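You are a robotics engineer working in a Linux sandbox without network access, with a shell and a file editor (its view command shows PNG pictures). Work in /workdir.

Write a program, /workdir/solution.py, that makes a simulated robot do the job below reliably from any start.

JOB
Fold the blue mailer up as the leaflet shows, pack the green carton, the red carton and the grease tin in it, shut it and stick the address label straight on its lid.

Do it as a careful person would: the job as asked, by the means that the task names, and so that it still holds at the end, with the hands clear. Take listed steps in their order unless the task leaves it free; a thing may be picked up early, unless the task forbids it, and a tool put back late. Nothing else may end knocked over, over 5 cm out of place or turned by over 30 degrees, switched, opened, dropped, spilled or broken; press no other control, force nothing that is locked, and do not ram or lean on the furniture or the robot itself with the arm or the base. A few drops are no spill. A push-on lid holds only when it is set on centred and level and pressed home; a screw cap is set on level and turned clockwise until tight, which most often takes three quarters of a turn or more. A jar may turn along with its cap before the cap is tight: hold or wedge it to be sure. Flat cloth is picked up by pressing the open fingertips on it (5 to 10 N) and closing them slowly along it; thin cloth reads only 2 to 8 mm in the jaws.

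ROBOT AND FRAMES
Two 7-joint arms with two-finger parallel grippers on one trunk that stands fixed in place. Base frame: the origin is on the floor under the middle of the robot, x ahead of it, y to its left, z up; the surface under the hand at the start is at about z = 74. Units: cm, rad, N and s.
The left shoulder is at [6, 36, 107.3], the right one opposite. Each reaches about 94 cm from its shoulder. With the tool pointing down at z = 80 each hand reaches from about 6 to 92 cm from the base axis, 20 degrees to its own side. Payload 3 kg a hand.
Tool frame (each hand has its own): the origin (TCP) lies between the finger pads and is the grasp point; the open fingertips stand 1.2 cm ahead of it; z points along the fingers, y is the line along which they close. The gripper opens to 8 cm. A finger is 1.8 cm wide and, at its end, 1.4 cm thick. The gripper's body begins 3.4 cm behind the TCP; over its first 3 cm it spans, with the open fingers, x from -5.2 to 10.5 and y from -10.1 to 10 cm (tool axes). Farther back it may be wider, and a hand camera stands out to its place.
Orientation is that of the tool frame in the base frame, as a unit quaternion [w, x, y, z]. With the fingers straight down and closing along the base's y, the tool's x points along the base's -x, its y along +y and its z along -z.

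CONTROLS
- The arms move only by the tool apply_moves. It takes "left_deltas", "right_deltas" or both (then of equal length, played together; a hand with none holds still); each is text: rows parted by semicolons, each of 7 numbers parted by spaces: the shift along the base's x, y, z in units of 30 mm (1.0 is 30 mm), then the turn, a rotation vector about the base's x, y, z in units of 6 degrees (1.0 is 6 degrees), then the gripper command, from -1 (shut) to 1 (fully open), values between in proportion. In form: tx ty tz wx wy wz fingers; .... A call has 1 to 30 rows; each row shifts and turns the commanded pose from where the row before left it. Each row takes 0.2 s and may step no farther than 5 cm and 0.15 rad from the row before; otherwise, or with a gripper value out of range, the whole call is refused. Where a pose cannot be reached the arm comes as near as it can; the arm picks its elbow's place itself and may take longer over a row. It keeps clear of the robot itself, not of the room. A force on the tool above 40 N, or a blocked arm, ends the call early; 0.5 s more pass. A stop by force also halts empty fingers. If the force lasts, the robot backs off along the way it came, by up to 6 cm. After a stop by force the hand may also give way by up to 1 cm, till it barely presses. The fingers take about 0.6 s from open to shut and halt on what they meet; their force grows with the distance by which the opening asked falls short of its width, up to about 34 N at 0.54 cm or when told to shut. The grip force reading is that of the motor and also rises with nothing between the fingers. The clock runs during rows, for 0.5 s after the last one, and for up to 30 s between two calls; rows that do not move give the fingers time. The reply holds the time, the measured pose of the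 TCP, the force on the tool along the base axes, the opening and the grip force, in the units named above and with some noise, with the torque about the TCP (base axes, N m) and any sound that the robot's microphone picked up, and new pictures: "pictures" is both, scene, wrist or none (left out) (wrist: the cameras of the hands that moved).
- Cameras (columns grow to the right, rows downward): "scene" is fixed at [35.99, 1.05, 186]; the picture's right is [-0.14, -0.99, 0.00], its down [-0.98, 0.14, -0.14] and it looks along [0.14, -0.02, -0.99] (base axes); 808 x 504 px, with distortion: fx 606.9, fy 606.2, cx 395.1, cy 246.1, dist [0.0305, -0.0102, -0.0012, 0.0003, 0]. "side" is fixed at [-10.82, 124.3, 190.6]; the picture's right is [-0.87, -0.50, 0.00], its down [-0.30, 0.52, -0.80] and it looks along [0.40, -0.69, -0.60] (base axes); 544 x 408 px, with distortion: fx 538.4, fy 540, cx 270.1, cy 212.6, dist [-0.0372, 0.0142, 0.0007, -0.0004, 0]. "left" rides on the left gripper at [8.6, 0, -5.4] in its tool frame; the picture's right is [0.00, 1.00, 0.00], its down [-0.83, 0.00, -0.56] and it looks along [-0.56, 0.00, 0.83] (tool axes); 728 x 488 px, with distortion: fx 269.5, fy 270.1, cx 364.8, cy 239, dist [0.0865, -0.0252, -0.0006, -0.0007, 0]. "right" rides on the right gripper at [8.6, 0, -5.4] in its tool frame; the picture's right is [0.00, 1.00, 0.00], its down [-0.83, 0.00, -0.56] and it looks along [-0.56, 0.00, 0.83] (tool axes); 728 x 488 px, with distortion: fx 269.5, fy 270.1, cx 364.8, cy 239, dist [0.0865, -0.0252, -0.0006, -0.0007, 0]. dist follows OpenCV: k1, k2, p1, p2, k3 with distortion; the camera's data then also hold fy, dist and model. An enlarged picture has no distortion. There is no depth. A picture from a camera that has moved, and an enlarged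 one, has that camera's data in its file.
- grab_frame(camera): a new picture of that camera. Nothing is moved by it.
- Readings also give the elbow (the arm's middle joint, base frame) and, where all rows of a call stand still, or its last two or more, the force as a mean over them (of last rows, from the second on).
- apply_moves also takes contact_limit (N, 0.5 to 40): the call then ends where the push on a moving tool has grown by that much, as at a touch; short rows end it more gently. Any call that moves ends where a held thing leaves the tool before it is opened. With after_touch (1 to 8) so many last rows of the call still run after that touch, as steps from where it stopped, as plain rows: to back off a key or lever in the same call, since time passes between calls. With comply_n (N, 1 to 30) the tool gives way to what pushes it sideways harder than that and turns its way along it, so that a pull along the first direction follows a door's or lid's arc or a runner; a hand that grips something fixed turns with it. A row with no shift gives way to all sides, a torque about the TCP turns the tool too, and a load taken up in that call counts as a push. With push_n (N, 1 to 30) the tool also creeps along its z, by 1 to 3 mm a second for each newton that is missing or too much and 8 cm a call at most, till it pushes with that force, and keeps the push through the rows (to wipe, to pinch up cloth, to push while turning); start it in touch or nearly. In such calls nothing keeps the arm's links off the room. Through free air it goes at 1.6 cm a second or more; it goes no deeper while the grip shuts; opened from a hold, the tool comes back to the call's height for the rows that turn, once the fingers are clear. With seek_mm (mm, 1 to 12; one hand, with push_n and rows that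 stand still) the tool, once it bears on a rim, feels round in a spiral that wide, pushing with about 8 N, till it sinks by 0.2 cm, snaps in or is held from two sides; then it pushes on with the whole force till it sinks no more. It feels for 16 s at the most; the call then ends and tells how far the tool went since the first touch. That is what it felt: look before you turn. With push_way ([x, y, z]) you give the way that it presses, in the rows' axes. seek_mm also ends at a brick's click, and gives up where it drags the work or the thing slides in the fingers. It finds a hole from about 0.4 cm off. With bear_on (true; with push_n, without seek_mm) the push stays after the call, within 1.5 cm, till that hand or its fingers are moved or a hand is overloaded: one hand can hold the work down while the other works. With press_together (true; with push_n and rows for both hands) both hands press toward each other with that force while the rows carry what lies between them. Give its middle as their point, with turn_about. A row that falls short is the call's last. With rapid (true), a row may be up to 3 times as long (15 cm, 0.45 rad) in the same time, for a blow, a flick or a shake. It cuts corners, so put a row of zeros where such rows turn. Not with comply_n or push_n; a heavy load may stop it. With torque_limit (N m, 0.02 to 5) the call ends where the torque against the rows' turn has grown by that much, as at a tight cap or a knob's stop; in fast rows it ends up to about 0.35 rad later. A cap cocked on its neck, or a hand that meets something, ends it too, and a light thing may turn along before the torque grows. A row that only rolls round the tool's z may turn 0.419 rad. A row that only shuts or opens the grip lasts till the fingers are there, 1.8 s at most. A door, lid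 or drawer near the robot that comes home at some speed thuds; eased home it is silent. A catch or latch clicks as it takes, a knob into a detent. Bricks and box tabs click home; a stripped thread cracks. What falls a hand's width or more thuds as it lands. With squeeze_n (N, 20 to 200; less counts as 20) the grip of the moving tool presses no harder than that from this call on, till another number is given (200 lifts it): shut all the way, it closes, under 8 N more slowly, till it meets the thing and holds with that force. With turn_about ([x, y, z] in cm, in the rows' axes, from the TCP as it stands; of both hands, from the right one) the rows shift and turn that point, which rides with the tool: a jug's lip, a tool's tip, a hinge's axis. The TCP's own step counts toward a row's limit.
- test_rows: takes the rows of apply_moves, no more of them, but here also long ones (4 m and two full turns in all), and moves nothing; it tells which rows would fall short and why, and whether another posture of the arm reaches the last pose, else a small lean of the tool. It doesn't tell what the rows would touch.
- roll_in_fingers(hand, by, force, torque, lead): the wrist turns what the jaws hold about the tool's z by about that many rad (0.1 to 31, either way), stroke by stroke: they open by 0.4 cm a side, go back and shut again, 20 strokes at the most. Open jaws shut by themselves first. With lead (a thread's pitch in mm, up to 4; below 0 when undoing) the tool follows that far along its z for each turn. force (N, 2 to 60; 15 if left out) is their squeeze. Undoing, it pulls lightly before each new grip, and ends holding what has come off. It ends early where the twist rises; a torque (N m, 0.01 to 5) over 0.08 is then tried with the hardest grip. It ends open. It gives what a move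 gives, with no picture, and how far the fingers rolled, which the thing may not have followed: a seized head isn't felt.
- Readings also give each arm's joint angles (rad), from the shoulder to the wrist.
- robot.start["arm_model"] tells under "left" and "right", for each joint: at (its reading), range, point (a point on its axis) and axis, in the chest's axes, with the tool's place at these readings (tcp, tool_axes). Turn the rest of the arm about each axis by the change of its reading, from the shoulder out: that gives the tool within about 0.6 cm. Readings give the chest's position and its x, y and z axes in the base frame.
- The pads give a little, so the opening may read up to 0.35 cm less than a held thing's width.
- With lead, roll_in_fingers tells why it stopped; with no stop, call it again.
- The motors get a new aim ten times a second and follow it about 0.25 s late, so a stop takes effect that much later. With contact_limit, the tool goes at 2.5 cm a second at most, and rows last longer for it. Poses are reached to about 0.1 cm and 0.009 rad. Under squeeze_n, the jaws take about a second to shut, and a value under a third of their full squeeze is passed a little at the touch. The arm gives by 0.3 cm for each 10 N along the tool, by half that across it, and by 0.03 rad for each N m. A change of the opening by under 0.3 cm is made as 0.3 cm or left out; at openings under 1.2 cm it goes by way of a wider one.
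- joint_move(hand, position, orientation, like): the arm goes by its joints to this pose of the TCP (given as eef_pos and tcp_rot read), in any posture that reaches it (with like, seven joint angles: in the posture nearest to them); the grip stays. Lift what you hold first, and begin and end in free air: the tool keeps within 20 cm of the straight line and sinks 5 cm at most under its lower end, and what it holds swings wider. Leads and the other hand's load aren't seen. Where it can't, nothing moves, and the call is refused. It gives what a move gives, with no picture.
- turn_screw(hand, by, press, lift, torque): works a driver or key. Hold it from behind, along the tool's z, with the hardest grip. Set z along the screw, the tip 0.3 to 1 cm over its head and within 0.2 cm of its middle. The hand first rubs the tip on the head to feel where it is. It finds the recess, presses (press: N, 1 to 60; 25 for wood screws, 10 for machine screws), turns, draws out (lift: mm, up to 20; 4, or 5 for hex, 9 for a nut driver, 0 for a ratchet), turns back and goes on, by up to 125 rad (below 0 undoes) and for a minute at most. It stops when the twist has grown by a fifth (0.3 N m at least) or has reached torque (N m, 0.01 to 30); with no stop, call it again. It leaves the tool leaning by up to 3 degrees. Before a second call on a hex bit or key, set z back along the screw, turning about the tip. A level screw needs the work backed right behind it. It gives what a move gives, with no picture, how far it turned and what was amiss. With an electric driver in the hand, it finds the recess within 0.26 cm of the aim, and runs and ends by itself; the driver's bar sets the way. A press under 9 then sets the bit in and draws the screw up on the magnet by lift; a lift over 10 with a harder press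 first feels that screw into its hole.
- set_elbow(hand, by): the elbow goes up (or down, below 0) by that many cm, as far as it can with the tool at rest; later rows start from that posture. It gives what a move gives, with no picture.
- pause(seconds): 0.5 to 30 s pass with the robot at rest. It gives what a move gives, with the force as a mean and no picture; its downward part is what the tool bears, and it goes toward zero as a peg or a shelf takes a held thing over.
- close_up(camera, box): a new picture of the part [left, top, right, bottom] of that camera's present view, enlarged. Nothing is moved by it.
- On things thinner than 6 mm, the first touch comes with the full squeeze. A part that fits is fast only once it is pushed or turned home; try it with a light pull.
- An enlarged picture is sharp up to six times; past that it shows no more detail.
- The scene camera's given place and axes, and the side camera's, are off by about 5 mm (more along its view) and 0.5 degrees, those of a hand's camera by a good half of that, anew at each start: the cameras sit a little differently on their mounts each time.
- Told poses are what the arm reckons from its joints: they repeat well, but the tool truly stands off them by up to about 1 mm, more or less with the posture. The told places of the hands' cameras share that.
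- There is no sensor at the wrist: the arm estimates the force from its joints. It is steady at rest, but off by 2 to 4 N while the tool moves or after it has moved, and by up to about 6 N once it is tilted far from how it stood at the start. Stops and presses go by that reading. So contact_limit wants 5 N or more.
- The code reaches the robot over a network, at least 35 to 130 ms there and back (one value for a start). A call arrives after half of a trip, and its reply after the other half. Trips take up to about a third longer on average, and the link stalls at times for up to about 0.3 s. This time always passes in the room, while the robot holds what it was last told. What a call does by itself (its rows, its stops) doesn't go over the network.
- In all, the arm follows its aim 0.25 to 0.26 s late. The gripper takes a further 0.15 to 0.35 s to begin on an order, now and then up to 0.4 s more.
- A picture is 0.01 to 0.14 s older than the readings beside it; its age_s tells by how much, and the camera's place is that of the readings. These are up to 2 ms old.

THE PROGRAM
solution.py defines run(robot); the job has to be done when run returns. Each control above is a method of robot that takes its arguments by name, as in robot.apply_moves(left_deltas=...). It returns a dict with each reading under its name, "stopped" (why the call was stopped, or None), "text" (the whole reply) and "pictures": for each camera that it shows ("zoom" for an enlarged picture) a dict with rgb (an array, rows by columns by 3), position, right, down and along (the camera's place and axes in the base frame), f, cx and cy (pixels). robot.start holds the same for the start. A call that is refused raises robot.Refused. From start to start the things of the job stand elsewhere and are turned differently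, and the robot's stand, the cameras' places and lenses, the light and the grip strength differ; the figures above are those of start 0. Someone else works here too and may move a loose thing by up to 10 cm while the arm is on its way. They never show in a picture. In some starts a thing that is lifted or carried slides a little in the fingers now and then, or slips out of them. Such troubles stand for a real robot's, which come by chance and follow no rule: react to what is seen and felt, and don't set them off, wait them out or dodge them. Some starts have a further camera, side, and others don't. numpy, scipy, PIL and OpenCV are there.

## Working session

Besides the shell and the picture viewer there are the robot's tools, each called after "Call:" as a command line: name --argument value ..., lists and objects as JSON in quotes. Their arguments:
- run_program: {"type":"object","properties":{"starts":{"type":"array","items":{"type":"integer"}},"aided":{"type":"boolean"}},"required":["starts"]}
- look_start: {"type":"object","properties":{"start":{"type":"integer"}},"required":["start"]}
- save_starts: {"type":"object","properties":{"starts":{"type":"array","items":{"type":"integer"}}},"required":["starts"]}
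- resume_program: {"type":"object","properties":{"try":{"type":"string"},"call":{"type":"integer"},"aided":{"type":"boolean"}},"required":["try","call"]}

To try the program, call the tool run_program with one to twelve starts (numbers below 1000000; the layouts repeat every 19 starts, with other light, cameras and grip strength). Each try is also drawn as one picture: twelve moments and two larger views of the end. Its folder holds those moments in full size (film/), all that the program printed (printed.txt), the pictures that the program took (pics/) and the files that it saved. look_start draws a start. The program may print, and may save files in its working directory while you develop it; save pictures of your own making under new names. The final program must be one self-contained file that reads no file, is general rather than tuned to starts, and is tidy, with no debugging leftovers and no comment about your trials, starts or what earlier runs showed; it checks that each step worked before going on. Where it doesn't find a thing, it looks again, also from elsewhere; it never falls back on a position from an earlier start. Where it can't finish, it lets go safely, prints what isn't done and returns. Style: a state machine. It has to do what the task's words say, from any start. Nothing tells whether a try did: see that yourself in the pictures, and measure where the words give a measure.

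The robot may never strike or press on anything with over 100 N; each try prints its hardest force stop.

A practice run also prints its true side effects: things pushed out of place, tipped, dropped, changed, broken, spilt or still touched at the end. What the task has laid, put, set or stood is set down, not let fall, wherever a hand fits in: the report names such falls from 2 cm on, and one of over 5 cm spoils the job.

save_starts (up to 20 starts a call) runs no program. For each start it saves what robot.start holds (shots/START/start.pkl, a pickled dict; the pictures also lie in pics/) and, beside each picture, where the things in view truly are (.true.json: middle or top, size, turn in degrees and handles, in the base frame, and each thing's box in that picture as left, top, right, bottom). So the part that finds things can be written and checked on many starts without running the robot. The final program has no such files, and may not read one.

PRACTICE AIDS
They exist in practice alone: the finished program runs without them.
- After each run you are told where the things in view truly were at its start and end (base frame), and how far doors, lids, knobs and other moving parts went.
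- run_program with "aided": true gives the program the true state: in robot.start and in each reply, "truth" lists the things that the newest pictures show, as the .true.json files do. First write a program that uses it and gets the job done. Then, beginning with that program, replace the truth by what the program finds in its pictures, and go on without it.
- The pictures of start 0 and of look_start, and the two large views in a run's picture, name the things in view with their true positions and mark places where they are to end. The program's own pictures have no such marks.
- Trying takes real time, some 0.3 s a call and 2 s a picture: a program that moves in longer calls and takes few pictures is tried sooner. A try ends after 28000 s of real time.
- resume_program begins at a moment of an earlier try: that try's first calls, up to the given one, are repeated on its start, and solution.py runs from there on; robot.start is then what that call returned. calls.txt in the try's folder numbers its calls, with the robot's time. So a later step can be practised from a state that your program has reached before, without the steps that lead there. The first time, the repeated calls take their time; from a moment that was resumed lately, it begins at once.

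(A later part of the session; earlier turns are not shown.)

Call:
run_program --starts '[20,22,23,26,27,30,31,34]' --aided true

```text
start 20: the program ran to its end; ended at 455 s after 236 calls; force stops 0; side effects: none; picture: runs/095_start20/film.png
truly, at the start (base frame, cm): blue mailer middle [43.3, -1.0, 74.1], turned -92.0 degrees; green carton middle [49.1, 29.9, 75.6], turned -87.0 degrees; blue mailer inside top [43.7, -1.0, 74.3], turned -92.0 degrees; red carton middle [41.3, 29.6, 75.6], turned -87.0 degrees; grease tin middle [33.7, 29.2, 75.6], turned -87.0 degrees; address label middle [39.4, -39.8, 81.5], turned -73.0 degrees; blue mailer left inner wall middle [44.2, 19.8, 74.1], turned to 0.0 degrees (shut 90.0, open 0.0); order board middle [41.1, 29.6, 74.4], turned -87.0 degrees; blue mailer left wall top middle [44.0, 16.0, 74.1], turned to 0.0 degrees (shut 90.0, open 0.0); blue mailer left outer wall middle [43.9, 12.3, 74.1], turned to -0.0 degrees (shut 90.0, open 0.0); blue mailer left back ear middle [52.8, 10.6, 74.1], turned to 0.0 degrees (shut 90.0, open 0.0); blue mailer left lid wing middle [61.8, 9.5, 74.1], turned to 0.0 degrees (shut 90.0, open 0.0); blue mailer right lid wing middle [60.9, -13.0, 74.1], turned to 0.0 degrees (shut 90.0, open 0.0); blue mailer left front ear middle [34.9, 11.3, 74.1], turned to -0.0 degrees (shut 90.0, open 0.0); blue mailer right back ear middle [51.8, -13.4, 74.1], turned to 0.0 degrees (shut 90.0, open 0.0); blue mailer lid middle [61.3, -1.8, 74.1], turned to -0.0 degrees (shut 90.0, open 0.0)
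truly, at the end (base frame, cm): blue mailer middle [53.5, 0.0, 74.1], turned -90.0 degrees; green carton middle [54.2, -2.9, 75.1], turned 0.0 degrees; blue mailer inside top [53.9, 0.0, 74.3], turned -90.0 degrees; red carton middle [54.3, 2.9, 75.1], turned 0.0 degrees; grease tin middle [33.7, 29.2, 75.6], turned -87.0 degrees; address label middle [39.4, -39.8, 81.5], turned -73.0 degrees; order board middle [41.1, 29.6, 74.4], turned -87.0 degrees; blue mailer left front ear middle [50.3, 9.4, 77.5], turned to 89.5 degrees (shut 90.0, open 0.0); blue mailer left wall top middle [53.4, 9.5, 81.1], turned to 83.9 degrees (shut 90.0, open 0.0); blue mailer left outer wall middle [53.4, 9.8, 77.6], turned to 89.6 degrees (shut 90.0, open 0.0); blue mailer left inner wall middle [53.4, 9.1, 77.7], turned to 95.5 degrees (shut 90.0, open 0.0); blue mailer left back ear middle [56.6, 9.5, 77.5], turned to 89.5 degrees (shut 90.0, open 0.0); blue mailer left lid wing middle [59.2, 11.3, 86.5], turned to 0.1 degrees (shut 90.0, open 0.0); blue mailer front wall middle [47.9, -0.1, 77.6], turned to 89.8 degrees (shut 90.0, open 0.0); label feeder middle [43.5, -38.6, 77.7], turned -73.0 degrees; orange towel middle [59.7, 51.0, 75.9], its own corners [[56.8, 46.2, 74.3], [51.1, 54.6, 74.3], [54.7, 55.9, 78.0], [72.1, 42.6, 74.3]], 36% lying open
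truly, parts that move: blue mailer left inner wall turns from 90 (shut) to 0 (open) degrees: 0 at the start, 0 to 100.3 on the way, 95.5 at the end; blue mailer left wall top turns from 90 (shut) to 0 (open) degrees: 0 at the start, -0.6 to 97.6 on the way, 83.9 at the end; blue mailer left outer wall turns from 90 (shut) to 0 (open) degrees: -0 at the start, -0 to 90.4 on the way, 89.6 at the end; blue mailer left back ear turns from 90 (shut) to 0 (open) degrees: 0 at the start, -2.8 to 140 on the way, 89.5 at the end; blue mailer left lid wing turns from 90 (shut) to 0 (open) degrees: 0 at the start, 0 to 0.1 on the way, 0.1 at the end; blue mailer right lid wing turns from 90 (shut) to 0 (open) degrees: 0 at the start, 0 to 3.8 on the way, 1.3 at the end; blue mailer left front ear turns from 90 (shut) to 0 (open) degrees: -0 at the start, -20.2 to 132.5 on the way, 89.5 at the end; blue mailer right back ear turns from 90 (shut) to 0 (open) degrees: 0 at the start, -1.2 to 145 on the way, 89.5 at the end
FAILED pack a hand does not get to its aim

start 22: the program ran to its end; ended at 682 s after 360 calls; force stops 0; side effects: none; picture: runs/095_start22/film.png
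truly, at the start (base frame, cm): blue mailer middle [35.5, 7.5, 74.1], turned -100.0 degrees; green carton middle [50.4, 41.0, 75.6], turned -81.0 degrees; blue mailer inside top [35.9, 7.5, 74.3], turned -100.0 degrees; red carton middle [42.7, 39.8, 75.6], turned -81.0 degrees; grease tin middle [35.2, 38.7, 75.6], turned -81.0 degrees; address label middle [45.2, -31.0, 81.5], turned -99.0 degrees; order board middle [42.5, 39.8, 74.4], turned -81.0 degrees; blue mailer right lid wing middle [51.3, -6.7, 74.1], turned to 0.0 degrees (shut 90.0, open 0.0); blue mailer lid middle [53.3, 4.4, 74.1], turned to -0.0 degrees (shut 90.0, open 0.0); blue mailer tuck flap middle [61.8, 2.8, 74.1], turned to -0.0 degrees (shut 90.0, open 0.0); blue mailer right back ear middle [42.3, -5.9, 74.1], turned to 0.0 degrees (shut 90.0, open 0.0); blue mailer left inner wall middle [39.2, 28.0, 74.1], turned to 0.0 degrees (shut 90.0, open 0.0); blue mailer back wall middle [44.5, 5.9, 74.1], turned to -0.0 degrees (shut 90.0, open 0.0); blue mailer left wall top middle [38.6, 24.4, 74.1], turned to 0.0 degrees (shut 90.0, open 0.0); blue mailer left lid wing middle [55.3, 15.4, 74.1], turned to 0.0 degrees (shut 90.0, open 0.0); orange towel middle [59.8, 61.0, 75.9], its own corners [[56.8, 56.2, 74.3], [51.2, 64.6, 74.3], [54.7, 65.9, 78.0], [72.1, 52.5, 74.3]], 36% lying open
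truly, at the end (base frame, cm): blue mailer middle [51.9, 0.5, 74.1], turned -90.0 degrees; green carton middle [52.6, -2.6, 75.1], turned -1.0 degrees; red carton middle [52.6, 3.4, 75.1], turned 0.0 degrees; grease tin middle [51.7, 0.4, 76.7], turned -82.0 degrees; address label middle [51.7, -1.5, 81.0], turned -90.0 degrees; label feeder middle [49.4, -31.6, 77.7], turned -99.0 degrees; teal swim shirt middle [63.7, -52.9, 77.2], its own corners (two of the hem, then the upper outer ends) [[71.6, -52.5, 74.1], [64.4, -53.3, 74.1], [58.8, -43.1, 74.1], [69.2, -60.6, 74.1]], the middle of its top edge [55.3, -50.7, 74.5], 21% lying open; order board middle [42.5, 39.8, 74.4], turned -81.0 degrees; blue mailer left wall top middle [51.9, 10.0, 81.1], turned to 81.7 degrees (shut 90.0, open 0.0); orange towel middle [59.8, 61.0, 75.9], its own corners [[56.8, 56.2, 74.3], [51.2, 64.6, 74.3], [54.7, 65.9, 78.0], [72.1, 52.5, 74.3]], 36% lying open; blue mailer right wall top middle [52.0, -9.0, 81.1], turned to 81.6 degrees (shut 90.0, open 0.0); blue mailer left outer wall middle [51.9, 10.4, 77.6], turned to 89.7 degrees (shut 90.0, open 0.0); blue mailer left back ear middle [55.0, 10.0, 77.4], turned to 89.5 degrees (shut 90.0, open 0.0); blue mailer left inner wall middle [51.9, 9.7, 77.8], turned to 97.6 degrees (shut 90.0, open 0.0); blue mailer left lid wing middle [52.1, 9.0, 78.3], turned to 94.4 degrees (shut 90.0, open 0.0); blue mailer right outer wall middle [52.0, -9.3, 77.6], turned to 89.7 degrees (shut 90.0, open 0.0)
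truly, parts that move: blue mailer right lid wing turns from 90 (shut) to 0 (open) degrees: 0 at the start, 0 to 159.1 on the way, 93 at the end; blue mailer lid turns from 90 (shut) to 0 (open) degrees: -0 at the start, -2.2 to 91.5 on the way, 91.5 at the end; blue mailer tuck flap turns from 90 (shut) to 0 (open) degrees: -0 at the start, -0 to 118.2 on the way, 88.1 at the end; blue mailer right back ear turns from 90 (shut) to 0 (open) degrees: 0 at the start, -1.2 to 145.2 on the way, 89.5 at the end; blue mailer left inner wall turns from 90 (shut) to 0 (open) degrees: 0 at the start, 0 to 108.4 on the way, 97.6 at the end; blue mailer back wall turns from 90 (shut) to 0 (open) degrees: -0 at the start, -0 to 91.1 on the way, 90.9 at the end; blue mailer left wall top turns from 90 (shut) to 0 (open) degrees: 0 at the start, -0.6 to 98.3 on the way, 81.7 at the end; blue mailer left lid wing turns from 90 (shut) to 0 (open) degrees: 0 at the start, 0 to 160 on the way, 94.4 at the end

start 23: the program ran to its end; ended at 459 s after 235 calls; force stops 0; side effects: order tin was dropped, not set down; grease tin was let fall 8 cm into its place; picture: runs/095_start23/film.png
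truly, at the start (base frame, cm): blue mailer middle [41.6, -3.1, 74.1], turned -74.0 degrees; green carton middle [48.9, 30.4, 75.6], turned 96.0 degrees; blue mailer inside top [42.0, -3.0, 74.3], turned -74.0 degrees; red carton middle [56.7, 31.2, 75.6], turned 96.0 degrees; grease tin middle [64.2, 32.0, 75.6], turned 96.0 degrees; address label middle [45.9, -39.8, 81.5], turned -90.0 degrees; blue mailer right back ear middle [53.6, -12.1, 74.1], turned to 0.0 degrees (shut 90.0, open 0.0); blue mailer right lid wing middle [62.1, -8.8, 74.1], turned to 0.0 degrees (shut 90.0, open 0.0); blue mailer right wall top middle [46.5, -19.5, 74.1], turned to 0.0 degrees (shut 90.0, open 0.0); blue mailer right inner wall middle [47.5, -23.1, 74.1], turned to 0.0 degrees (shut 90.0, open 0.0); order board middle [56.9, 31.3, 74.4], turned 96.0 degrees; blue mailer right outer wall middle [45.4, -15.8, 74.1], turned to -0.0 degrees (shut 90.0, open 0.0); blue mailer lid middle [59.0, 2.0, 74.1], turned to -0.0 degrees (shut 90.0, open 0.0); blue mailer back wall middle [50.4, -0.5, 74.1], turned to -0.0 degrees (shut 90.0, open 0.0); blue mailer left lid wing middle [55.8, 12.8, 74.1], turned to 0.0 degrees (shut 90.0, open 0.0); label feeder middle [50.2, -39.8, 77.7], turned -90.0 degrees
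truly, at the end (base frame, cm): blue mailer middle [57.5, -0.1, 74.1], turned -90.0 degrees; green carton middle [58.1, -3.1, 75.1], turned 180.0 degrees; blue mailer inside top [57.9, -0.1, 74.3], turned -90.0 degrees; red carton middle [58.1, 2.7, 75.1], turned -180.0 degrees; grease tin middle [64.1, 32.4, 75.6], turned 82.0 degrees; address label middle [45.9, -39.8, 81.5], turned -90.0 degrees; order board middle [56.9, 31.3, 74.4], turned 96.0 degrees; blue mailer left lid wing middle [63.2, 11.1, 86.5], turned to 0.1 degrees (shut 90.0, open 0.0); orange towel middle [64.8, 51.0, 75.9], its own corners [[61.8, 46.2, 74.3], [56.2, 54.6, 74.3], [59.7, 55.9, 78.0], [77.1, 42.5, 74.3]], 36% lying open; blue mailer left wall top middle [57.5, 9.4, 81.0], turned to 92.7 degrees (shut 90.0, open 0.0); blue mailer left back ear middle [60.7, 9.4, 77.5], turned to 89.5 degrees (shut 90.0, open 0.0); blue mailer left outer wall middle [57.5, 9.7, 77.6], turned to 89.6 degrees (shut 90.0, open 0.0); blue mailer left inner wall middle [57.5, 9.0, 77.6], turned to 86.7 degrees (shut 90.0, open 0.0); blue mailer left front ear middle [54.4, 9.4, 77.5], turned to 89.5 degrees (shut 90.0, open 0.0); label feeder middle [50.2, -39.8, 77.7], turned -90.0 degrees; blue mailer lid middle [63.2, -0.2, 86.5], turned to 0.6 degrees (shut 90.0, open 0.0)
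truly, parts that move: blue mailer right back ear turns from 90 (shut) to 0 (open) degrees: 0 at the start, -1.2 to 147.1 on the way, 89.5 at the end; blue mailer right lid wing turns from 90 (shut) to 0 (open) degrees: 0 at the start, 0 to 6.2 on the way, 1.3 at the end; blue mailer right wall top turns from 90 (shut) to 0 (open) degrees: 0 at the start, 0 to 98.5 on the way, 93 at the end; blue mailer right inner wall turns from 90 (shut) to 0 (open) degrees: 0 at the start, 0 to 109.6 on the way, 86.4 at the end; blue mailer right outer wall turns from 90 (shut) to 0 (open) degrees: -0 at the start, -0 to 90.4 on the way, 89.6 at the end; blue mailer lid turns from 90 (shut) to 0 (open) degrees: -0 at the start, -0 to 12.7 on the way, 0.6 at the end; blue mailer back wall turns from 90 (shut) to 0 (open) degrees: -0 at the start, -0 to 90.6 on the way, 89.3 at the end; blue mailer left lid wing turns from 90 (shut) to 0 (open) degrees: 0 at the start, 0 to 0.1 on the way, 0.1 at the end
FAILED pack stopped in row 6 (left hand): the held thing left the tool; the commanded pose i

start 26: the program ran to its end; ended at 617 s after 301 calls; force stops 0; side effects: none; picture: runs/095_start26/film.png
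truly, at the start (base frame, cm): blue mailer middle [51.0, 11.7, 74.1], turned -63.0 degrees; green carton middle [58.7, 44.0, 75.6], turned 79.0 degrees; blue mailer inside top [51.3, 11.9, 74.3], turned -63.0 degrees; red carton middle [66.3, 42.6, 75.6], turned 79.0 degrees; grease tin middle [73.8, 41.2, 75.6], turned 79.0 degrees; address label middle [49.0, -30.3, 81.5], turned -67.0 degrees; blue mailer right front ear middle [48.3, -3.1, 74.1], turned to -0.0 degrees (shut 90.0, open 0.0); blue mailer right wall top middle [58.6, -3.6, 74.1], turned to 0.0 degrees (shut 90.0, open 0.0); blue mailer right outer wall middle [56.9, -0.2, 74.1], turned to -0.0 degrees (shut 90.0, open 0.0); blue mailer right inner wall middle [60.3, -6.9, 74.1], turned to 0.0 degrees (shut 90.0, open 0.0); blue mailer right back ear middle [64.4, 4.9, 74.1], turned to 0.0 degrees (shut 90.0, open 0.0); blue mailer front wall middle [42.9, 7.6, 74.1], turned to 0.0 degrees (shut 90.0, open 0.0); label feeder middle [52.9, -28.7, 77.7], turned -67.0 degrees; blue mailer back wall middle [59.1, 15.8, 74.1], turned to -0.0 degrees (shut 90.0, open 0.0); blue mailer right lid wing middle [72.1, 9.7, 74.1], turned to 0.0 degrees (shut 90.0, open 0.0); blue mailer left back ear middle [53.6, 26.4, 74.1], turned to 0.0 degrees (shut 90.0, open 0.0)
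truly, at the end (base frame, cm): blue mailer middle [57.6, 0.0, 74.1], turned -91.0 degrees; green carton middle [58.1, -3.1, 75.1], turned 179.0 degrees; blue mailer inside top [58.0, 0.0, 74.3], turned -91.0 degrees; red carton middle [58.2, 2.8, 75.1], turned 179.0 degrees; grease tin middle [57.2, -0.1, 76.7], turned 78.0 degrees; address label middle [49.0, -30.3, 81.5], turned -67.0 degrees; label feeder middle [52.9, -28.7, 77.7], turned -67.0 degrees; order board middle [66.5, 42.5, 74.4], turned 79.0 degrees; blue mailer left lid wing middle [60.9, 8.6, 86.6], turned to 89.3 degrees (shut 90.0, open 0.0); blue mailer right lid wing middle [60.7, -8.7, 86.6], turned to 92.6 degrees (shut 90.0, open 0.0); teal swim shirt middle [73.7, -52.9, 77.2], its own corners (two of the hem, then the upper outer ends) [[81.6, -52.4, 74.1], [74.4, -53.3, 74.1], [68.8, -43.1, 74.1], [79.2, -60.6, 74.1]], the middle of its top edge [65.3, -50.7, 74.5], 21% lying open; blue mailer left wall top middle [57.7, 9.5, 81.1], turned to 85.4 degrees (shut 90.0, open 0.0); blue mailer right wall top middle [57.4, -9.6, 81.1], turned to 84.9 degrees (shut 90.0, open 0.0); blue mailer tuck flap middle [63.4, -0.1, 95.1], turned to 0.9 degrees (shut 90.0, open 0.0); orange towel middle [69.7, 61.0, 75.9], its own corners [[66.8, 56.2, 74.3], [61.1, 64.6, 74.3], [64.7, 65.9, 78.0], [82.1, 52.6, 74.3]], 36% lying open; blue mailer left outer wall middle [57.7, 9.8, 77.6], turned to 89.6 degrees (shut 90.0, open 0.0)
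truly, parts that move: blue mailer right front ear turns from 90 (shut) to 0 (open) degrees: -0 at the start, -27.9 to 133.3 on the way, 89.5 at the end; blue mailer right wall top turns from 90 (shut) to 0 (open) degrees: 0 at the start, 0 to 99 on the way, 84.9 at the end; blue mailer right outer wall turns from 90 (shut) to 0 (open) degrees: -0 at the start, -0 to 90.3 on the way, 89.6 at the end; blue mailer right inner wall turns from 90 (shut) to 0 (open) degrees: 0 at the start, 0 to 110.6 on the way, 94.5 at the end; blue mailer right back ear turns from 90 (shut) to 0 (open) degrees: 0 at the start, -1.2 to 145.5 on the way, 89.5 at the end; blue mailer front wall turns from 90 (shut) to 0 (open) degrees: 0 at the start, 0 to 146.6 on the way, 91.1 at the end; blue mailer back wall turns from 90 (shut) to 0 (open) degrees: -0 at the start, -0 to 90.6 on the way, 89.5 at the end; blue mailer right lid wing turns from 90 (shut) to 0 (open) degrees: 0 at the start, 0 to 158.8 on the way, 92.6 at the end
FAILED wing loop

start 27: the program ran to its end; ended at 672 s after 359 calls; force stops 0; side effects: none; picture: runs/095_start27/film.png
truly, at the start (base frame, cm): blue mailer middle [56.4, 8.1, 74.1], turned -94.0 degrees; green carton middle [58.7, 38.4, 75.6], turned -177.0 degrees; blue mailer inside top [56.8, 8.0, 74.3], turned -94.0 degrees; red carton middle [58.3, 46.2, 75.6], turned -177.0 degrees; grease tin middle [57.9, 53.8, 75.6], turned -177.0 degrees; address label middle [64.0, -29.9, 81.5], turned -85.0 degrees; blue mailer right front ear middle [46.6, -3.2, 74.1], turned to -0.0 degrees (shut 90.0, open 0.0); blue mailer right outer wall middle [55.5, -5.2, 74.1], turned to -0.0 degrees (shut 90.0, open 0.0); blue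 mailer right wall top middle [55.2, -9.0, 74.1], turned to 0.0 degrees (shut 90.0, open 0.0); blue mailer right inner wall middle [54.9, -12.7, 74.1], turned to 0.0 degrees (shut 90.0, open 0.0); blue mailer front wall middle [47.4, 8.7, 74.1], turned to 0.0 degrees (shut 90.0, open 0.0); order board middle [58.3, 46.4, 74.4], turned -177.0 degrees; blue mailer right back ear middle [64.5, -4.6, 74.1], turned to 0.0 degrees (shut 90.0, open 0.0); blue mailer left inner wall middle [58.0, 28.8, 74.1], turned to 0.0 degrees (shut 90.0, open 0.0); blue mailer left front ear middle [48.4, 20.7, 74.1], turned to -0.0 degrees (shut 90.0, open 0.0); blue mailer left wall top middle [57.7, 25.1, 74.1], turned to 0.0 degrees (shut 90.0, open 0.0)
truly, at the end (base frame, cm): blue mailer middle [57.9, -0.2, 74.1], turned -90.0 degrees; green carton middle [58.6, -3.1, 75.1], turned 179.0 degrees; blue mailer inside top [58.3, -0.2, 74.3], turned -90.0 degrees; red carton middle [58.5, 2.8, 75.1], turned 180.0 degrees; grease tin middle [57.7, -0.1, 76.7], turned -175.0 degrees; address label middle [58.0, -2.1, 81.0], turned -90.0 degrees; label feeder middle [68.3, -29.5, 77.7], turned -85.0 degrees; order board middle [58.3, 46.4, 74.4], turned -177.0 degrees; blue mailer left wall top middle [57.9, 9.3, 81.1], turned to 82.3 degrees (shut 90.0, open 0.0); blue mailer right wall top middle [57.9, -9.7, 81.1], turned to 79.2 degrees (shut 90.0, open 0.0); teal swim shirt middle [78.7, -52.9, 77.2], its own corners (two of the hem, then the upper outer ends) [[86.6, -52.5, 74.1], [79.4, -53.3, 74.1], [73.8, -43.1, 74.1], [84.2, -60.6, 74.1]], the middle of its top edge [70.3, -50.7, 74.5], 21% lying open; blue mailer left outer wall middle [57.9, 9.7, 77.6], turned to 89.6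 degrees (shut 90.0, open 0.0); blue mailer right outer wall middle [57.9, -10.0, 77.6], turned to 89.7 degrees (shut 90.0, open 0.0); blue mailer left inner wall middle [57.9, 9.0, 77.7], turned to 97.0 degrees (shut 90.0, open 0.0); blue mailer right inner wall middle [57.9, -9.3, 77.8], turned to 100.1 degrees (shut 90.0, open 0.0); blue mailer left lid wing middle [58.1, 8.4, 78.3], turned to 93.2 degrees (shut 90.0, open 0.0)
truly, parts that move: blue mailer right front ear turns from 90 (shut) to 0 (open) degrees: -0 at the start, -22.7 to 131.5 on the way, 89.5 at the end; blue mailer right outer wall turns from 90 (shut) to 0 (open) degrees: -0 at the start, -0 to 90.4 on the way, 89.7 at the end; blue mailer right wall top turns from 90 (shut) to 0 (open) degrees: 0 at the start, 0 to 97.8 on the way, 79.2 at the end; blue mailer right inner wall turns from 90 (shut) to 0 (open) degrees: 0 at the start, 0 to 112.9 on the way, 100.1 at the end; blue mailer front wall turns from 90 (shut) to 0 (open) degrees: 0 at the start, 0 to 144.7 on the way, 89.4 at the end; blue mailer right back ear turns from 90 (shut) to 0 (open) degrees: 0 at the start, -1.2 to 145.6 on the way, 89.5 at the end; blue mailer left inner wall turns from 90 (shut) to 0 (open) degrees: 0 at the start, 0 to 108.1 on the way, 97 at the end; blue mailer left front ear turns from 90 (shut) to 0 (open) degrees: -0 at the start, -22.7 to 131.6 on the way, 89.5 at the end

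start 30: the program ran to its end; ended at 202 s after 89 calls; force stops 1, the hardest at 40 N; side effects: order box front is still touched; picture: runs/095_start30/film.png
truly, at the start (base frame, cm): blue mailer middle [38.0, 4.2, 74.1], turned -73.0 degrees; green carton middle [48.3, 34.0, 75.6], turned -94.0 degrees; blue mailer inside top [38.4, 4.3, 74.3], turned -73.0 degrees; red carton middle [40.5, 34.6, 75.6], turned -94.0 degrees; grease tin middle [32.9, 35.2, 75.6], turned -94.0 degrees; address label middle [47.3, -32.6, 81.5], turned -116.0 degrees; blue mailer right back ear middle [50.2, -4.6, 74.1], turned to 0.0 degrees (shut 90.0, open 0.0); blue mailer right outer wall middle [42.0, -8.5, 74.1], turned to -0.0 degrees (shut 90.0, open 0.0); blue mailer right wall top middle [43.1, -12.2, 74.1], turned to 0.0 degrees (shut 90.0, open 0.0); blue mailer right inner wall middle [44.2, -15.7, 74.1], turned to 0.0 degrees (shut 90.0, open 0.0); blue mailer right lid wing middle [58.6, -1.2, 74.1], turned to 0.0 degrees (shut 90.0, open 0.0); blue mailer back wall middle [46.7, 6.9, 74.1], turned to -0.0 degrees (shut 90.0, open 0.0); blue mailer right front ear middle [33.0, -10.0, 74.1], turned to -0.0 degrees (shut 90.0, open 0.0); blue mailer lid middle [55.3, 9.5, 74.1], turned to -0.0 degrees (shut 90.0, open 0.0); blue mailer front wall middle [29.4, 1.5, 74.1], turned to 0.0 degrees (shut 90.0, open 0.0); order board middle [40.3, 34.6, 74.4], turned -94.0 degrees
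truly, at the end (base frame, cm): blue mailer middle [57.5, -0.9, 74.1], turned -90.0 degrees; green carton middle [48.3, 34.0, 75.6], turned -94.0 degrees; blue mailer inside top [57.9, -0.9, 74.3], turned -90.0 degrees; red carton middle [40.5, 34.6, 75.6], turned -94.0 degrees; grease tin middle [32.9, 35.2, 75.6], turned -94.0 degrees; address label middle [47.3, -32.6, 81.5], turned -116.0 degrees; blue mailer front wall middle [51.6, -0.9, 77.6], turned to 87.0 degrees (shut 90.0, open 0.0); blue mailer right front ear middle [51.1, -12.8, 77.4], turned to -13.3 degrees (shut 90.0, open 0.0); blue mailer right outer wall middle [57.5, -14.2, 74.2], turned to 0.1 degrees (shut 90.0, open 0.0); blue mailer left lid wing middle [66.8, 10.4, 86.0], turned to 0.0 degrees (shut 90.0, open 0.0); blue mailer left back ear middle [64.2, 11.1, 77.3], turned to -1.2 degrees (shut 90.0, open 0.0); blue mailer back wall middle [64.2, -0.9, 77.5], turned to 72.3 degrees (shut 90.0, open 0.0); blue mailer right wall top middle [57.5, -18.0, 74.2], turned to 0.0 degrees (shut 90.0, open 0.0); blue mailer right back ear middle [64.2, -12.9, 77.3], turned to -1.2 degrees (shut 90.0, open 0.0); blue mailer left inner wall middle [57.5, 19.9, 74.2], turned to 0.5 degrees (shut 90.0, open 0.0); blue mailer left wall top middle [57.5, 16.2, 74.2], turned to -0.5 degrees (shut 90.0, open 0.0)
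truly, parts that move: blue mailer right back ear turns from 90 (shut) to 0 (open) degrees: 0 at the start, -1.2 to 1.2 on the way, -1.2 at the end; blue mailer right outer wall turns from 90 (shut) to 0 (open) degrees: -0 at the start, -0 to 1.4 on the way, 0.1 at the end; blue mailer right wall top turns from 90 (shut) to 0 (open) degrees: 0 at the start, 0 to 0 on the way, 0 at the end; blue mailer right inner wall turns from 90 (shut) to 0 (open) degrees: 0 at the start, 0 to 0 on the way, -0 at the end; blue mailer right lid wing turns from 90 (shut) to 0 (open) degrees: 0 at the start, 0 to 1.1 on the way, 1 at the end; blue mailer back wall turns from 90 (shut) to 0 (open) degrees: -0 at the start, -0 to 80.5 on the way, 72.3 at the end; blue mailer right front ear turns from 90 (shut) to 0 (open) degrees: -0 at the start, -27.9 to -0 on the way, -13.3 at the end; blue mailer lid turns from 90 (shut) to 0 (open) degrees: -0 at the start, -0 to 12.6 on the way, 0.9 at the end
FAILED side_wall stopped in row 16 (left hand): the force on the tool passed its limit at 40 N (t

start 31: the program ran to its end; ended at 94 s after 44 calls; force stops 0; side effects: order box back is still touched; picture: runs/095_start31/film.png
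truly, at the start (base frame, cm): blue mailer middle [55.1, -4.8, 74.1], turned -95.0 degrees; green carton middle [49.8, 25.7, 75.6], turned 96.0 degrees; blue mailer inside top [55.5, -4.8, 74.3], turned -95.0 degrees; red carton middle [57.5, 26.5, 75.6], turned 96.0 degrees; grease tin middle [65.1, 27.2, 75.6], turned 96.0 degrees; address label middle [56.4, -44.8, 81.5], turned -79.0 degrees; blue mailer right outer wall middle [53.9, -18.0, 74.1], turned to -0.0 degrees (shut 90.0, open 0.0); blue mailer right front ear middle [45.1, -16.0, 74.1], turned to -0.0 degrees (shut 90.0, open 0.0); blue mailer right wall top middle [53.6, -21.8, 74.1], turned to 0.0 degrees (shut 90.0, open 0.0); blue mailer right inner wall middle [53.3, -25.5, 74.1], turned to 0.0 degrees (shut 90.0, open 0.0); order board middle [57.7, 26.5, 74.4], turned 96.0 degrees; blue mailer left inner wall middle [56.9, 16.0, 74.1], turned to 0.0 degrees (shut 90.0, open 0.0); blue mailer front wall middle [46.0, -4.0, 74.1], turned to 0.0 degrees (shut 90.0, open 0.0); blue mailer right back ear middle [63.0, -17.5, 74.1], turned to 0.0 degrees (shut 90.0, open 0.0); blue mailer left wall top middle [56.6, 12.3, 74.1], turned to 0.0 degrees (shut 90.0, open 0.0); blue mailer back wall middle [64.2, -5.6, 74.1], turned to -0.0 degrees (shut 90.0, open 0.0)
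truly, at the end (base frame, cm): blue mailer middle [50.5, -6.5, 76.7], turned -96.0 degrees; green carton middle [49.8, 25.7, 75.6], turned 96.0 degrees; blue mailer inside top [50.9, -6.6, 76.6], turned -96.0 degrees; red carton middle [57.5, 26.5, 75.6], turned 96.0 degrees; grease tin middle [65.1, 27.2, 75.6], turned 96.0 degrees; address label middle [56.4, -44.8, 81.5], turned -79.0 degrees; blue mailer right back ear middle [57.6, -19.3, 74.2], turned to 1.0 degrees (shut 90.0, open 0.0); blue mailer back wall middle [59.0, -7.4, 74.2], turned to 25.9 degrees (shut 90.0, open 0.0); blue mailer right lid wing middle [66.7, -19.5, 74.2], turned to 0.9 degrees (shut 90.0, open 0.0); blue mailer right outer wall middle [49.1, -19.8, 76.7], turned to 1.1 degrees (shut 90.0, open 0.0); blue mailer lid middle [67.8, -8.3, 74.2], turned to 0.5 degrees (shut 90.0, open 0.0); blue mailer right wall top middle [48.8, -23.5, 76.8], turned to 0.0 degrees (shut 90.0, open 0.0); blue mailer front wall middle [46.6, -6.1, 82.4], turned to 84.0 degrees (shut 90.0, open 0.0); blue mailer left front ear middle [47.3, 5.8, 82.5], turned to -12.3 degrees (shut 90.0, open 0.0); blue mailer right front ear middle [44.8, -18.0, 82.5], turned to -12.4 degrees (shut 90.0, open 0.0); blue mailer left back ear middle [60.0, 4.6, 74.2], turned to 0.1 degrees (shut 90.0, open 0.0)
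truly, parts that move: blue mailer right outer wall turns from 90 (shut) to 0 (open) degrees: -0 at the start, -0 to 1.1 on the way, 1.1 at the end; blue mailer right front ear turns from 90 (shut) to 0 (open) degrees: -0 at the start, -26.5 to -0 on the way, -12.4 at the end; blue mailer right wall top turns from 90 (shut) to 0 (open) degrees: 0 at the start, 0 to 0 on the way, 0 at the end; blue mailer right inner wall turns from 90 (shut) to 0 (open) degrees: 0 at the start, 0 to 0 on the way, -0 at the end; blue mailer left inner wall turns from 90 (shut) to 0 (open) degrees: 0 at the start, 0 to 0 on the way, -0 at the end; blue mailer front wall turns from 90 (shut) to 0 (open) degrees: 0 at the start, 0 to 146.1 on the way, 84 at the end; blue mailer right back ear turns from 90 (shut) to 0 (open) degrees: 0 at the start, 0 to 1 on the way, 1 at the end; blue mailer left wall top turns from 90 (shut) to 0 (open) degrees: 0 at the start, 0 to 0.1 on the way, 0 at the end
FAILED back_wall stopped in row 20 (left hand): the held thing left the tool; the commanded pose

start 34: the program ran to its end; ended at 451 s after 229 calls; force stops 0; side effects: none; picture: runs/095_start34/film.png
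truly, at the start (base frame, cm): blue mailer middle [58.1, -3.0, 74.1], turned -80.0 degrees; green carton middle [55.6, 26.7, 75.6], turned 177.0 degrees; blue mailer inside top [58.5, -2.9, 74.3], turned -80.0 degrees; red carton middle [56.0, 34.5, 75.6], turned 177.0 degrees; grease tin middle [56.4, 42.1, 75.6], turned 177.0 degrees; address label middle [64.0, -36.3, 81.5], turned -88.0 degrees; order board middle [56.0, 34.7, 74.4], turned 177.0 degrees; orange towel middle [74.8, 51.0, 75.9], its own corners [[71.8, 46.2, 74.3], [66.2, 54.6, 74.3], [69.7, 55.9, 78.0], [87.1, 42.5, 74.3]], 36% lying open; blue mailer right back ear middle [69.0, -13.2, 74.1], turned to 0.0 degrees (shut 90.0, open 0.0); blue mailer right outer wall middle [60.4, -16.1, 74.1], turned to -0.0 degrees (shut 90.0, open 0.0); blue mailer right wall top middle [61.1, -19.8, 74.1], turned to 0.0 degrees (shut 90.0, open 0.0); blue mailer left inner wall middle [54.5, 17.5, 74.1], turned to 0.0 degrees (shut 90.0, open 0.0); blue mailer right inner wall middle [61.7, -23.5, 74.1], turned to 0.0 degrees (shut 90.0, open 0.0); blue mailer right lid wing middle [77.8, -10.9, 74.1], turned to 0.0 degrees (shut 90.0, open 0.0); blue mailer back wall middle [67.1, -1.4, 74.1], turned to -0.0 degrees (shut 90.0, open 0.0); blue mailer right front ear middle [51.4, -16.4, 74.1], turned to -0.0 degrees (shut 90.0, open 0.0)
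truly, at the end (base frame, cm): blue mailer middle [58.0, -1.2, 74.1], turned -90.0 degrees; green carton middle [58.6, -4.1, 75.1], turned -180.0 degrees; blue mailer inside top [58.4, -1.2, 74.3], turned -90.0 degrees; red carton middle [58.6, 1.7, 75.1], turned 180.0 degrees; grease tin middle [56.5, 42.2, 75.6], turned 179.0 degrees; address label middle [64.0, -36.3, 81.5], turned -88.0 degrees; order board middle [56.0, 34.7, 74.4], turned 177.0 degrees; orange towel middle [74.8, 51.0, 75.9], its own corners [[71.8, 46.2, 74.3], [66.2, 54.6, 74.3], [69.7, 55.9, 78.0], [87.1, 42.5, 74.3]], 36% lying open; label feeder middle [68.3, -36.1, 77.7], turned -88.0 degrees; blue mailer left lid wing middle [63.7, 10.1, 86.5], turned to 0.1 degrees (shut 90.0, open 0.0); blue mailer right lid wing middle [63.6, -12.4, 86.5], turned to 1.3 degrees (shut 90.0, open 0.0); blue mailer left wall top middle [58.0, 8.4, 81.1], turned to 89.2 degrees (shut 90.0, open 0.0); blue mailer left outer wall middle [58.0, 8.7, 77.6], turned to 89.6 degrees (shut 90.0, open 0.0); blue mailer left front ear middle [54.8, 8.3, 77.5], turned to 89.5 degrees (shut 90.0, open 0.0); blue mailer left back ear middle [61.2, 8.3, 77.5], turned to 89.5 degrees (shut 90.0, open 0.0); blue mailer left inner wall middle [58.0, 8.0, 77.7], turned to 90.2 degrees (shut 90.0, open 0.0)
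truly, parts that move: blue mailer right back ear turns from 90 (shut) to 0 (open) degrees: 0 at the start, -1.2 to 142.7 on the way, 89.5 at the end; blue mailer right outer wall turns from 90 (shut) to 0 (open) degrees: -0 at the start, -0 to 90.4 on the way, 89.6 at the end; blue mailer right wall top turns from 90 (shut) to 0 (open) degrees: 0 at the start, 0 to 99 on the way, 92.9 at the end; blue mailer left inner wall turns from 90 (shut) to 0 (open) degrees: 0 at the start, 0 to 108.4 on the way, 90.2 at the end; blue mailer right inner wall turns from 90 (shut) to 0 (open) degrees: 0 at the start, 0 to 103 on the way, 86.5 at the end; blue mailer right lid wing turns from 90 (shut) to 0 (open) degrees: 0 at the start, 0 to 4 on the way, 1.3 at the end; blue mailer back wall turns from 90 (shut) to 0 (open) degrees: -0 at the start, -0 to 90.1 on the way, 89.3 at the end; blue mailer right front ear turns from 90 (shut) to 0 (open) degrees: -0 at the start, -25.4 to 135.3 on the way, 89.5 at the end
FAILED pack stopped in row 6 (left hand): the held thing left the tool; the commanded pose i
```

```bash
cd /workdir; for d in runs/095_*; do echo $d; grep -h "short by\|REFUSED" $d/log.txt | cut -c1-230 | head -5; tail -2 $d/log.txt | grep -v LOOK | cut -c1-220; done
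```

```text
runs/095_start20
#225 t=448 pick:903 | l e4.67 F2,2,1 o6.18 el13,38  roached as far as the arm can: row 2 (row 2: the arm would meet the robot's body; short by 0.6 cm and 0.0 rad)
#226 t=449 pick:903 | l e4.67 F3,2,1 o6.18 el13,38  d as far as the arm can: row 1 (row 1: joint 4 at its end (1 is at the shoulder); short by 2.7 cm and 0.0 rad)
#227 t=450 pick:903 | l e4.67 F3,2,1 o6.18 el13,38  roached as far as the arm can: row 1 (row 1: the arm would meet the robot's body; short by 1.6 cm and 0.0 rad)
#228 t=451 pick:903 | l e4.67 F3,2,1 o6.18 el13,38  roached as far as the arm can: row 1 (row 1: the arm would meet the robot's body; short by 1.6 cm and 0.0 rad)
#229 t=452 pick:903 | l e4.67 F3,3,1 o6.18 el13,38  roached as far as the arm can: row 1 (row 1: the arm would meet the robot's body; short by 1.6 cm and 0.0 rad)
FAILED pack Trouble('a hand does not get to its aim') 
      AT [53.52, -0.03, -89.44] F=90 Lo=90 Lt=84 Li=96 LF=90 LB=90
runs/095_start22
END [51.91, 0.5, -89.88] Rt=82 Lo=90 Lt=82 Li=98 LB=90 Lw=94 (array([ 2.  , -0.22,  7.  ]), np.float64(-0.11677205051199735), 2)
runs/095_start23
FAILED pack Trouble('stopped in row 6 (left hand): the held thing left the tool; the commanded pose is now the measured one') 
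      AT [57.49, -0.15, -90.05] Lo=90 Lt=93 Li=87 LF=90 LB=90
runs/095_start26
#29 t=71 front_wall:747 | l e11.90 F0,0,0 o0.00 el8,30 | r e11.58 F0,-1,0 o7.96 el27,-17  proached as far as the arm can: row 3 (row 3: the arm would meet the other arm; short by 2.1 cm and 0.052 rad)
#260 t=525 wing:925 | l e0.98 F1,2,-1 o7.99 el21,25  oached as far as the arm can: row 25 (row 25: the arm would meet the other arm; short by 0.5 cm and 0.017 rad)
#261 t=526 wing:925 | l e0.99 F1,1,-1 o7.99 el21,25  proached as far as the arm can: row 1 (row 1: the arm would meet the other arm; short by 1.0 cm and 0.035 rad)
#275 t=560 wing:925 | l e0.97 F-1,1,0 o7.99 el21,25  oached as far as the arm can: row 11 (row 11: the arm would meet the other arm; short by 0.5 cm and 0.017 rad)
#276 t=561 wing:925 | l e0.99 F-1,1,-1 o7.99 el21,25  proached as far as the arm can: row 1 (row 1: the arm would meet the other arm; short by 1.0 cm and 0.035 rad)
FAILED wing Trouble('loop') 
      AT [57.58, -0.03, -90.78] Rt=85 Rw=93 Lo=90 Lt=85 Lw=89
runs/095_start27
END [57.9, -0.2, -90.0] Ro=90 Rt=79 Ri=100 Lo=90 Lt=82 Li=97 Lw=93 (array([1.9, 0.1, 7. ]), np.float64(0.0), 2)
runs/095_start30
FAILED side_wall Trouble('stopped in row 16 (left hand): the force on the tool passed its limit at 40 N (the readings are from after the stop); the commanded pose is now the measured one') 
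      AT [57.47, -0.89, -89.97] F=87 B=72 RF=-13 RB=-1 LB=-1
runs/095_start31
FAILED back_wall Trouble('stopped in row 20 (left hand): the held thing left the tool; the commanded pose is now the measured one') 
      AT [50.92, -6.57, -96.2] F=84 B=26 Ro=1 RF=-12 RB=1 LF=-12
runs/095_start34
FAILED pack Trouble('stopped in row 6 (left hand): the held thing left the tool; the commanded pose is now the measured one') 
      AT [58.0, -1.18, -90.0] Rw=1 Lo=90 Lt=89 Li=90 LF=90 LB=90
```

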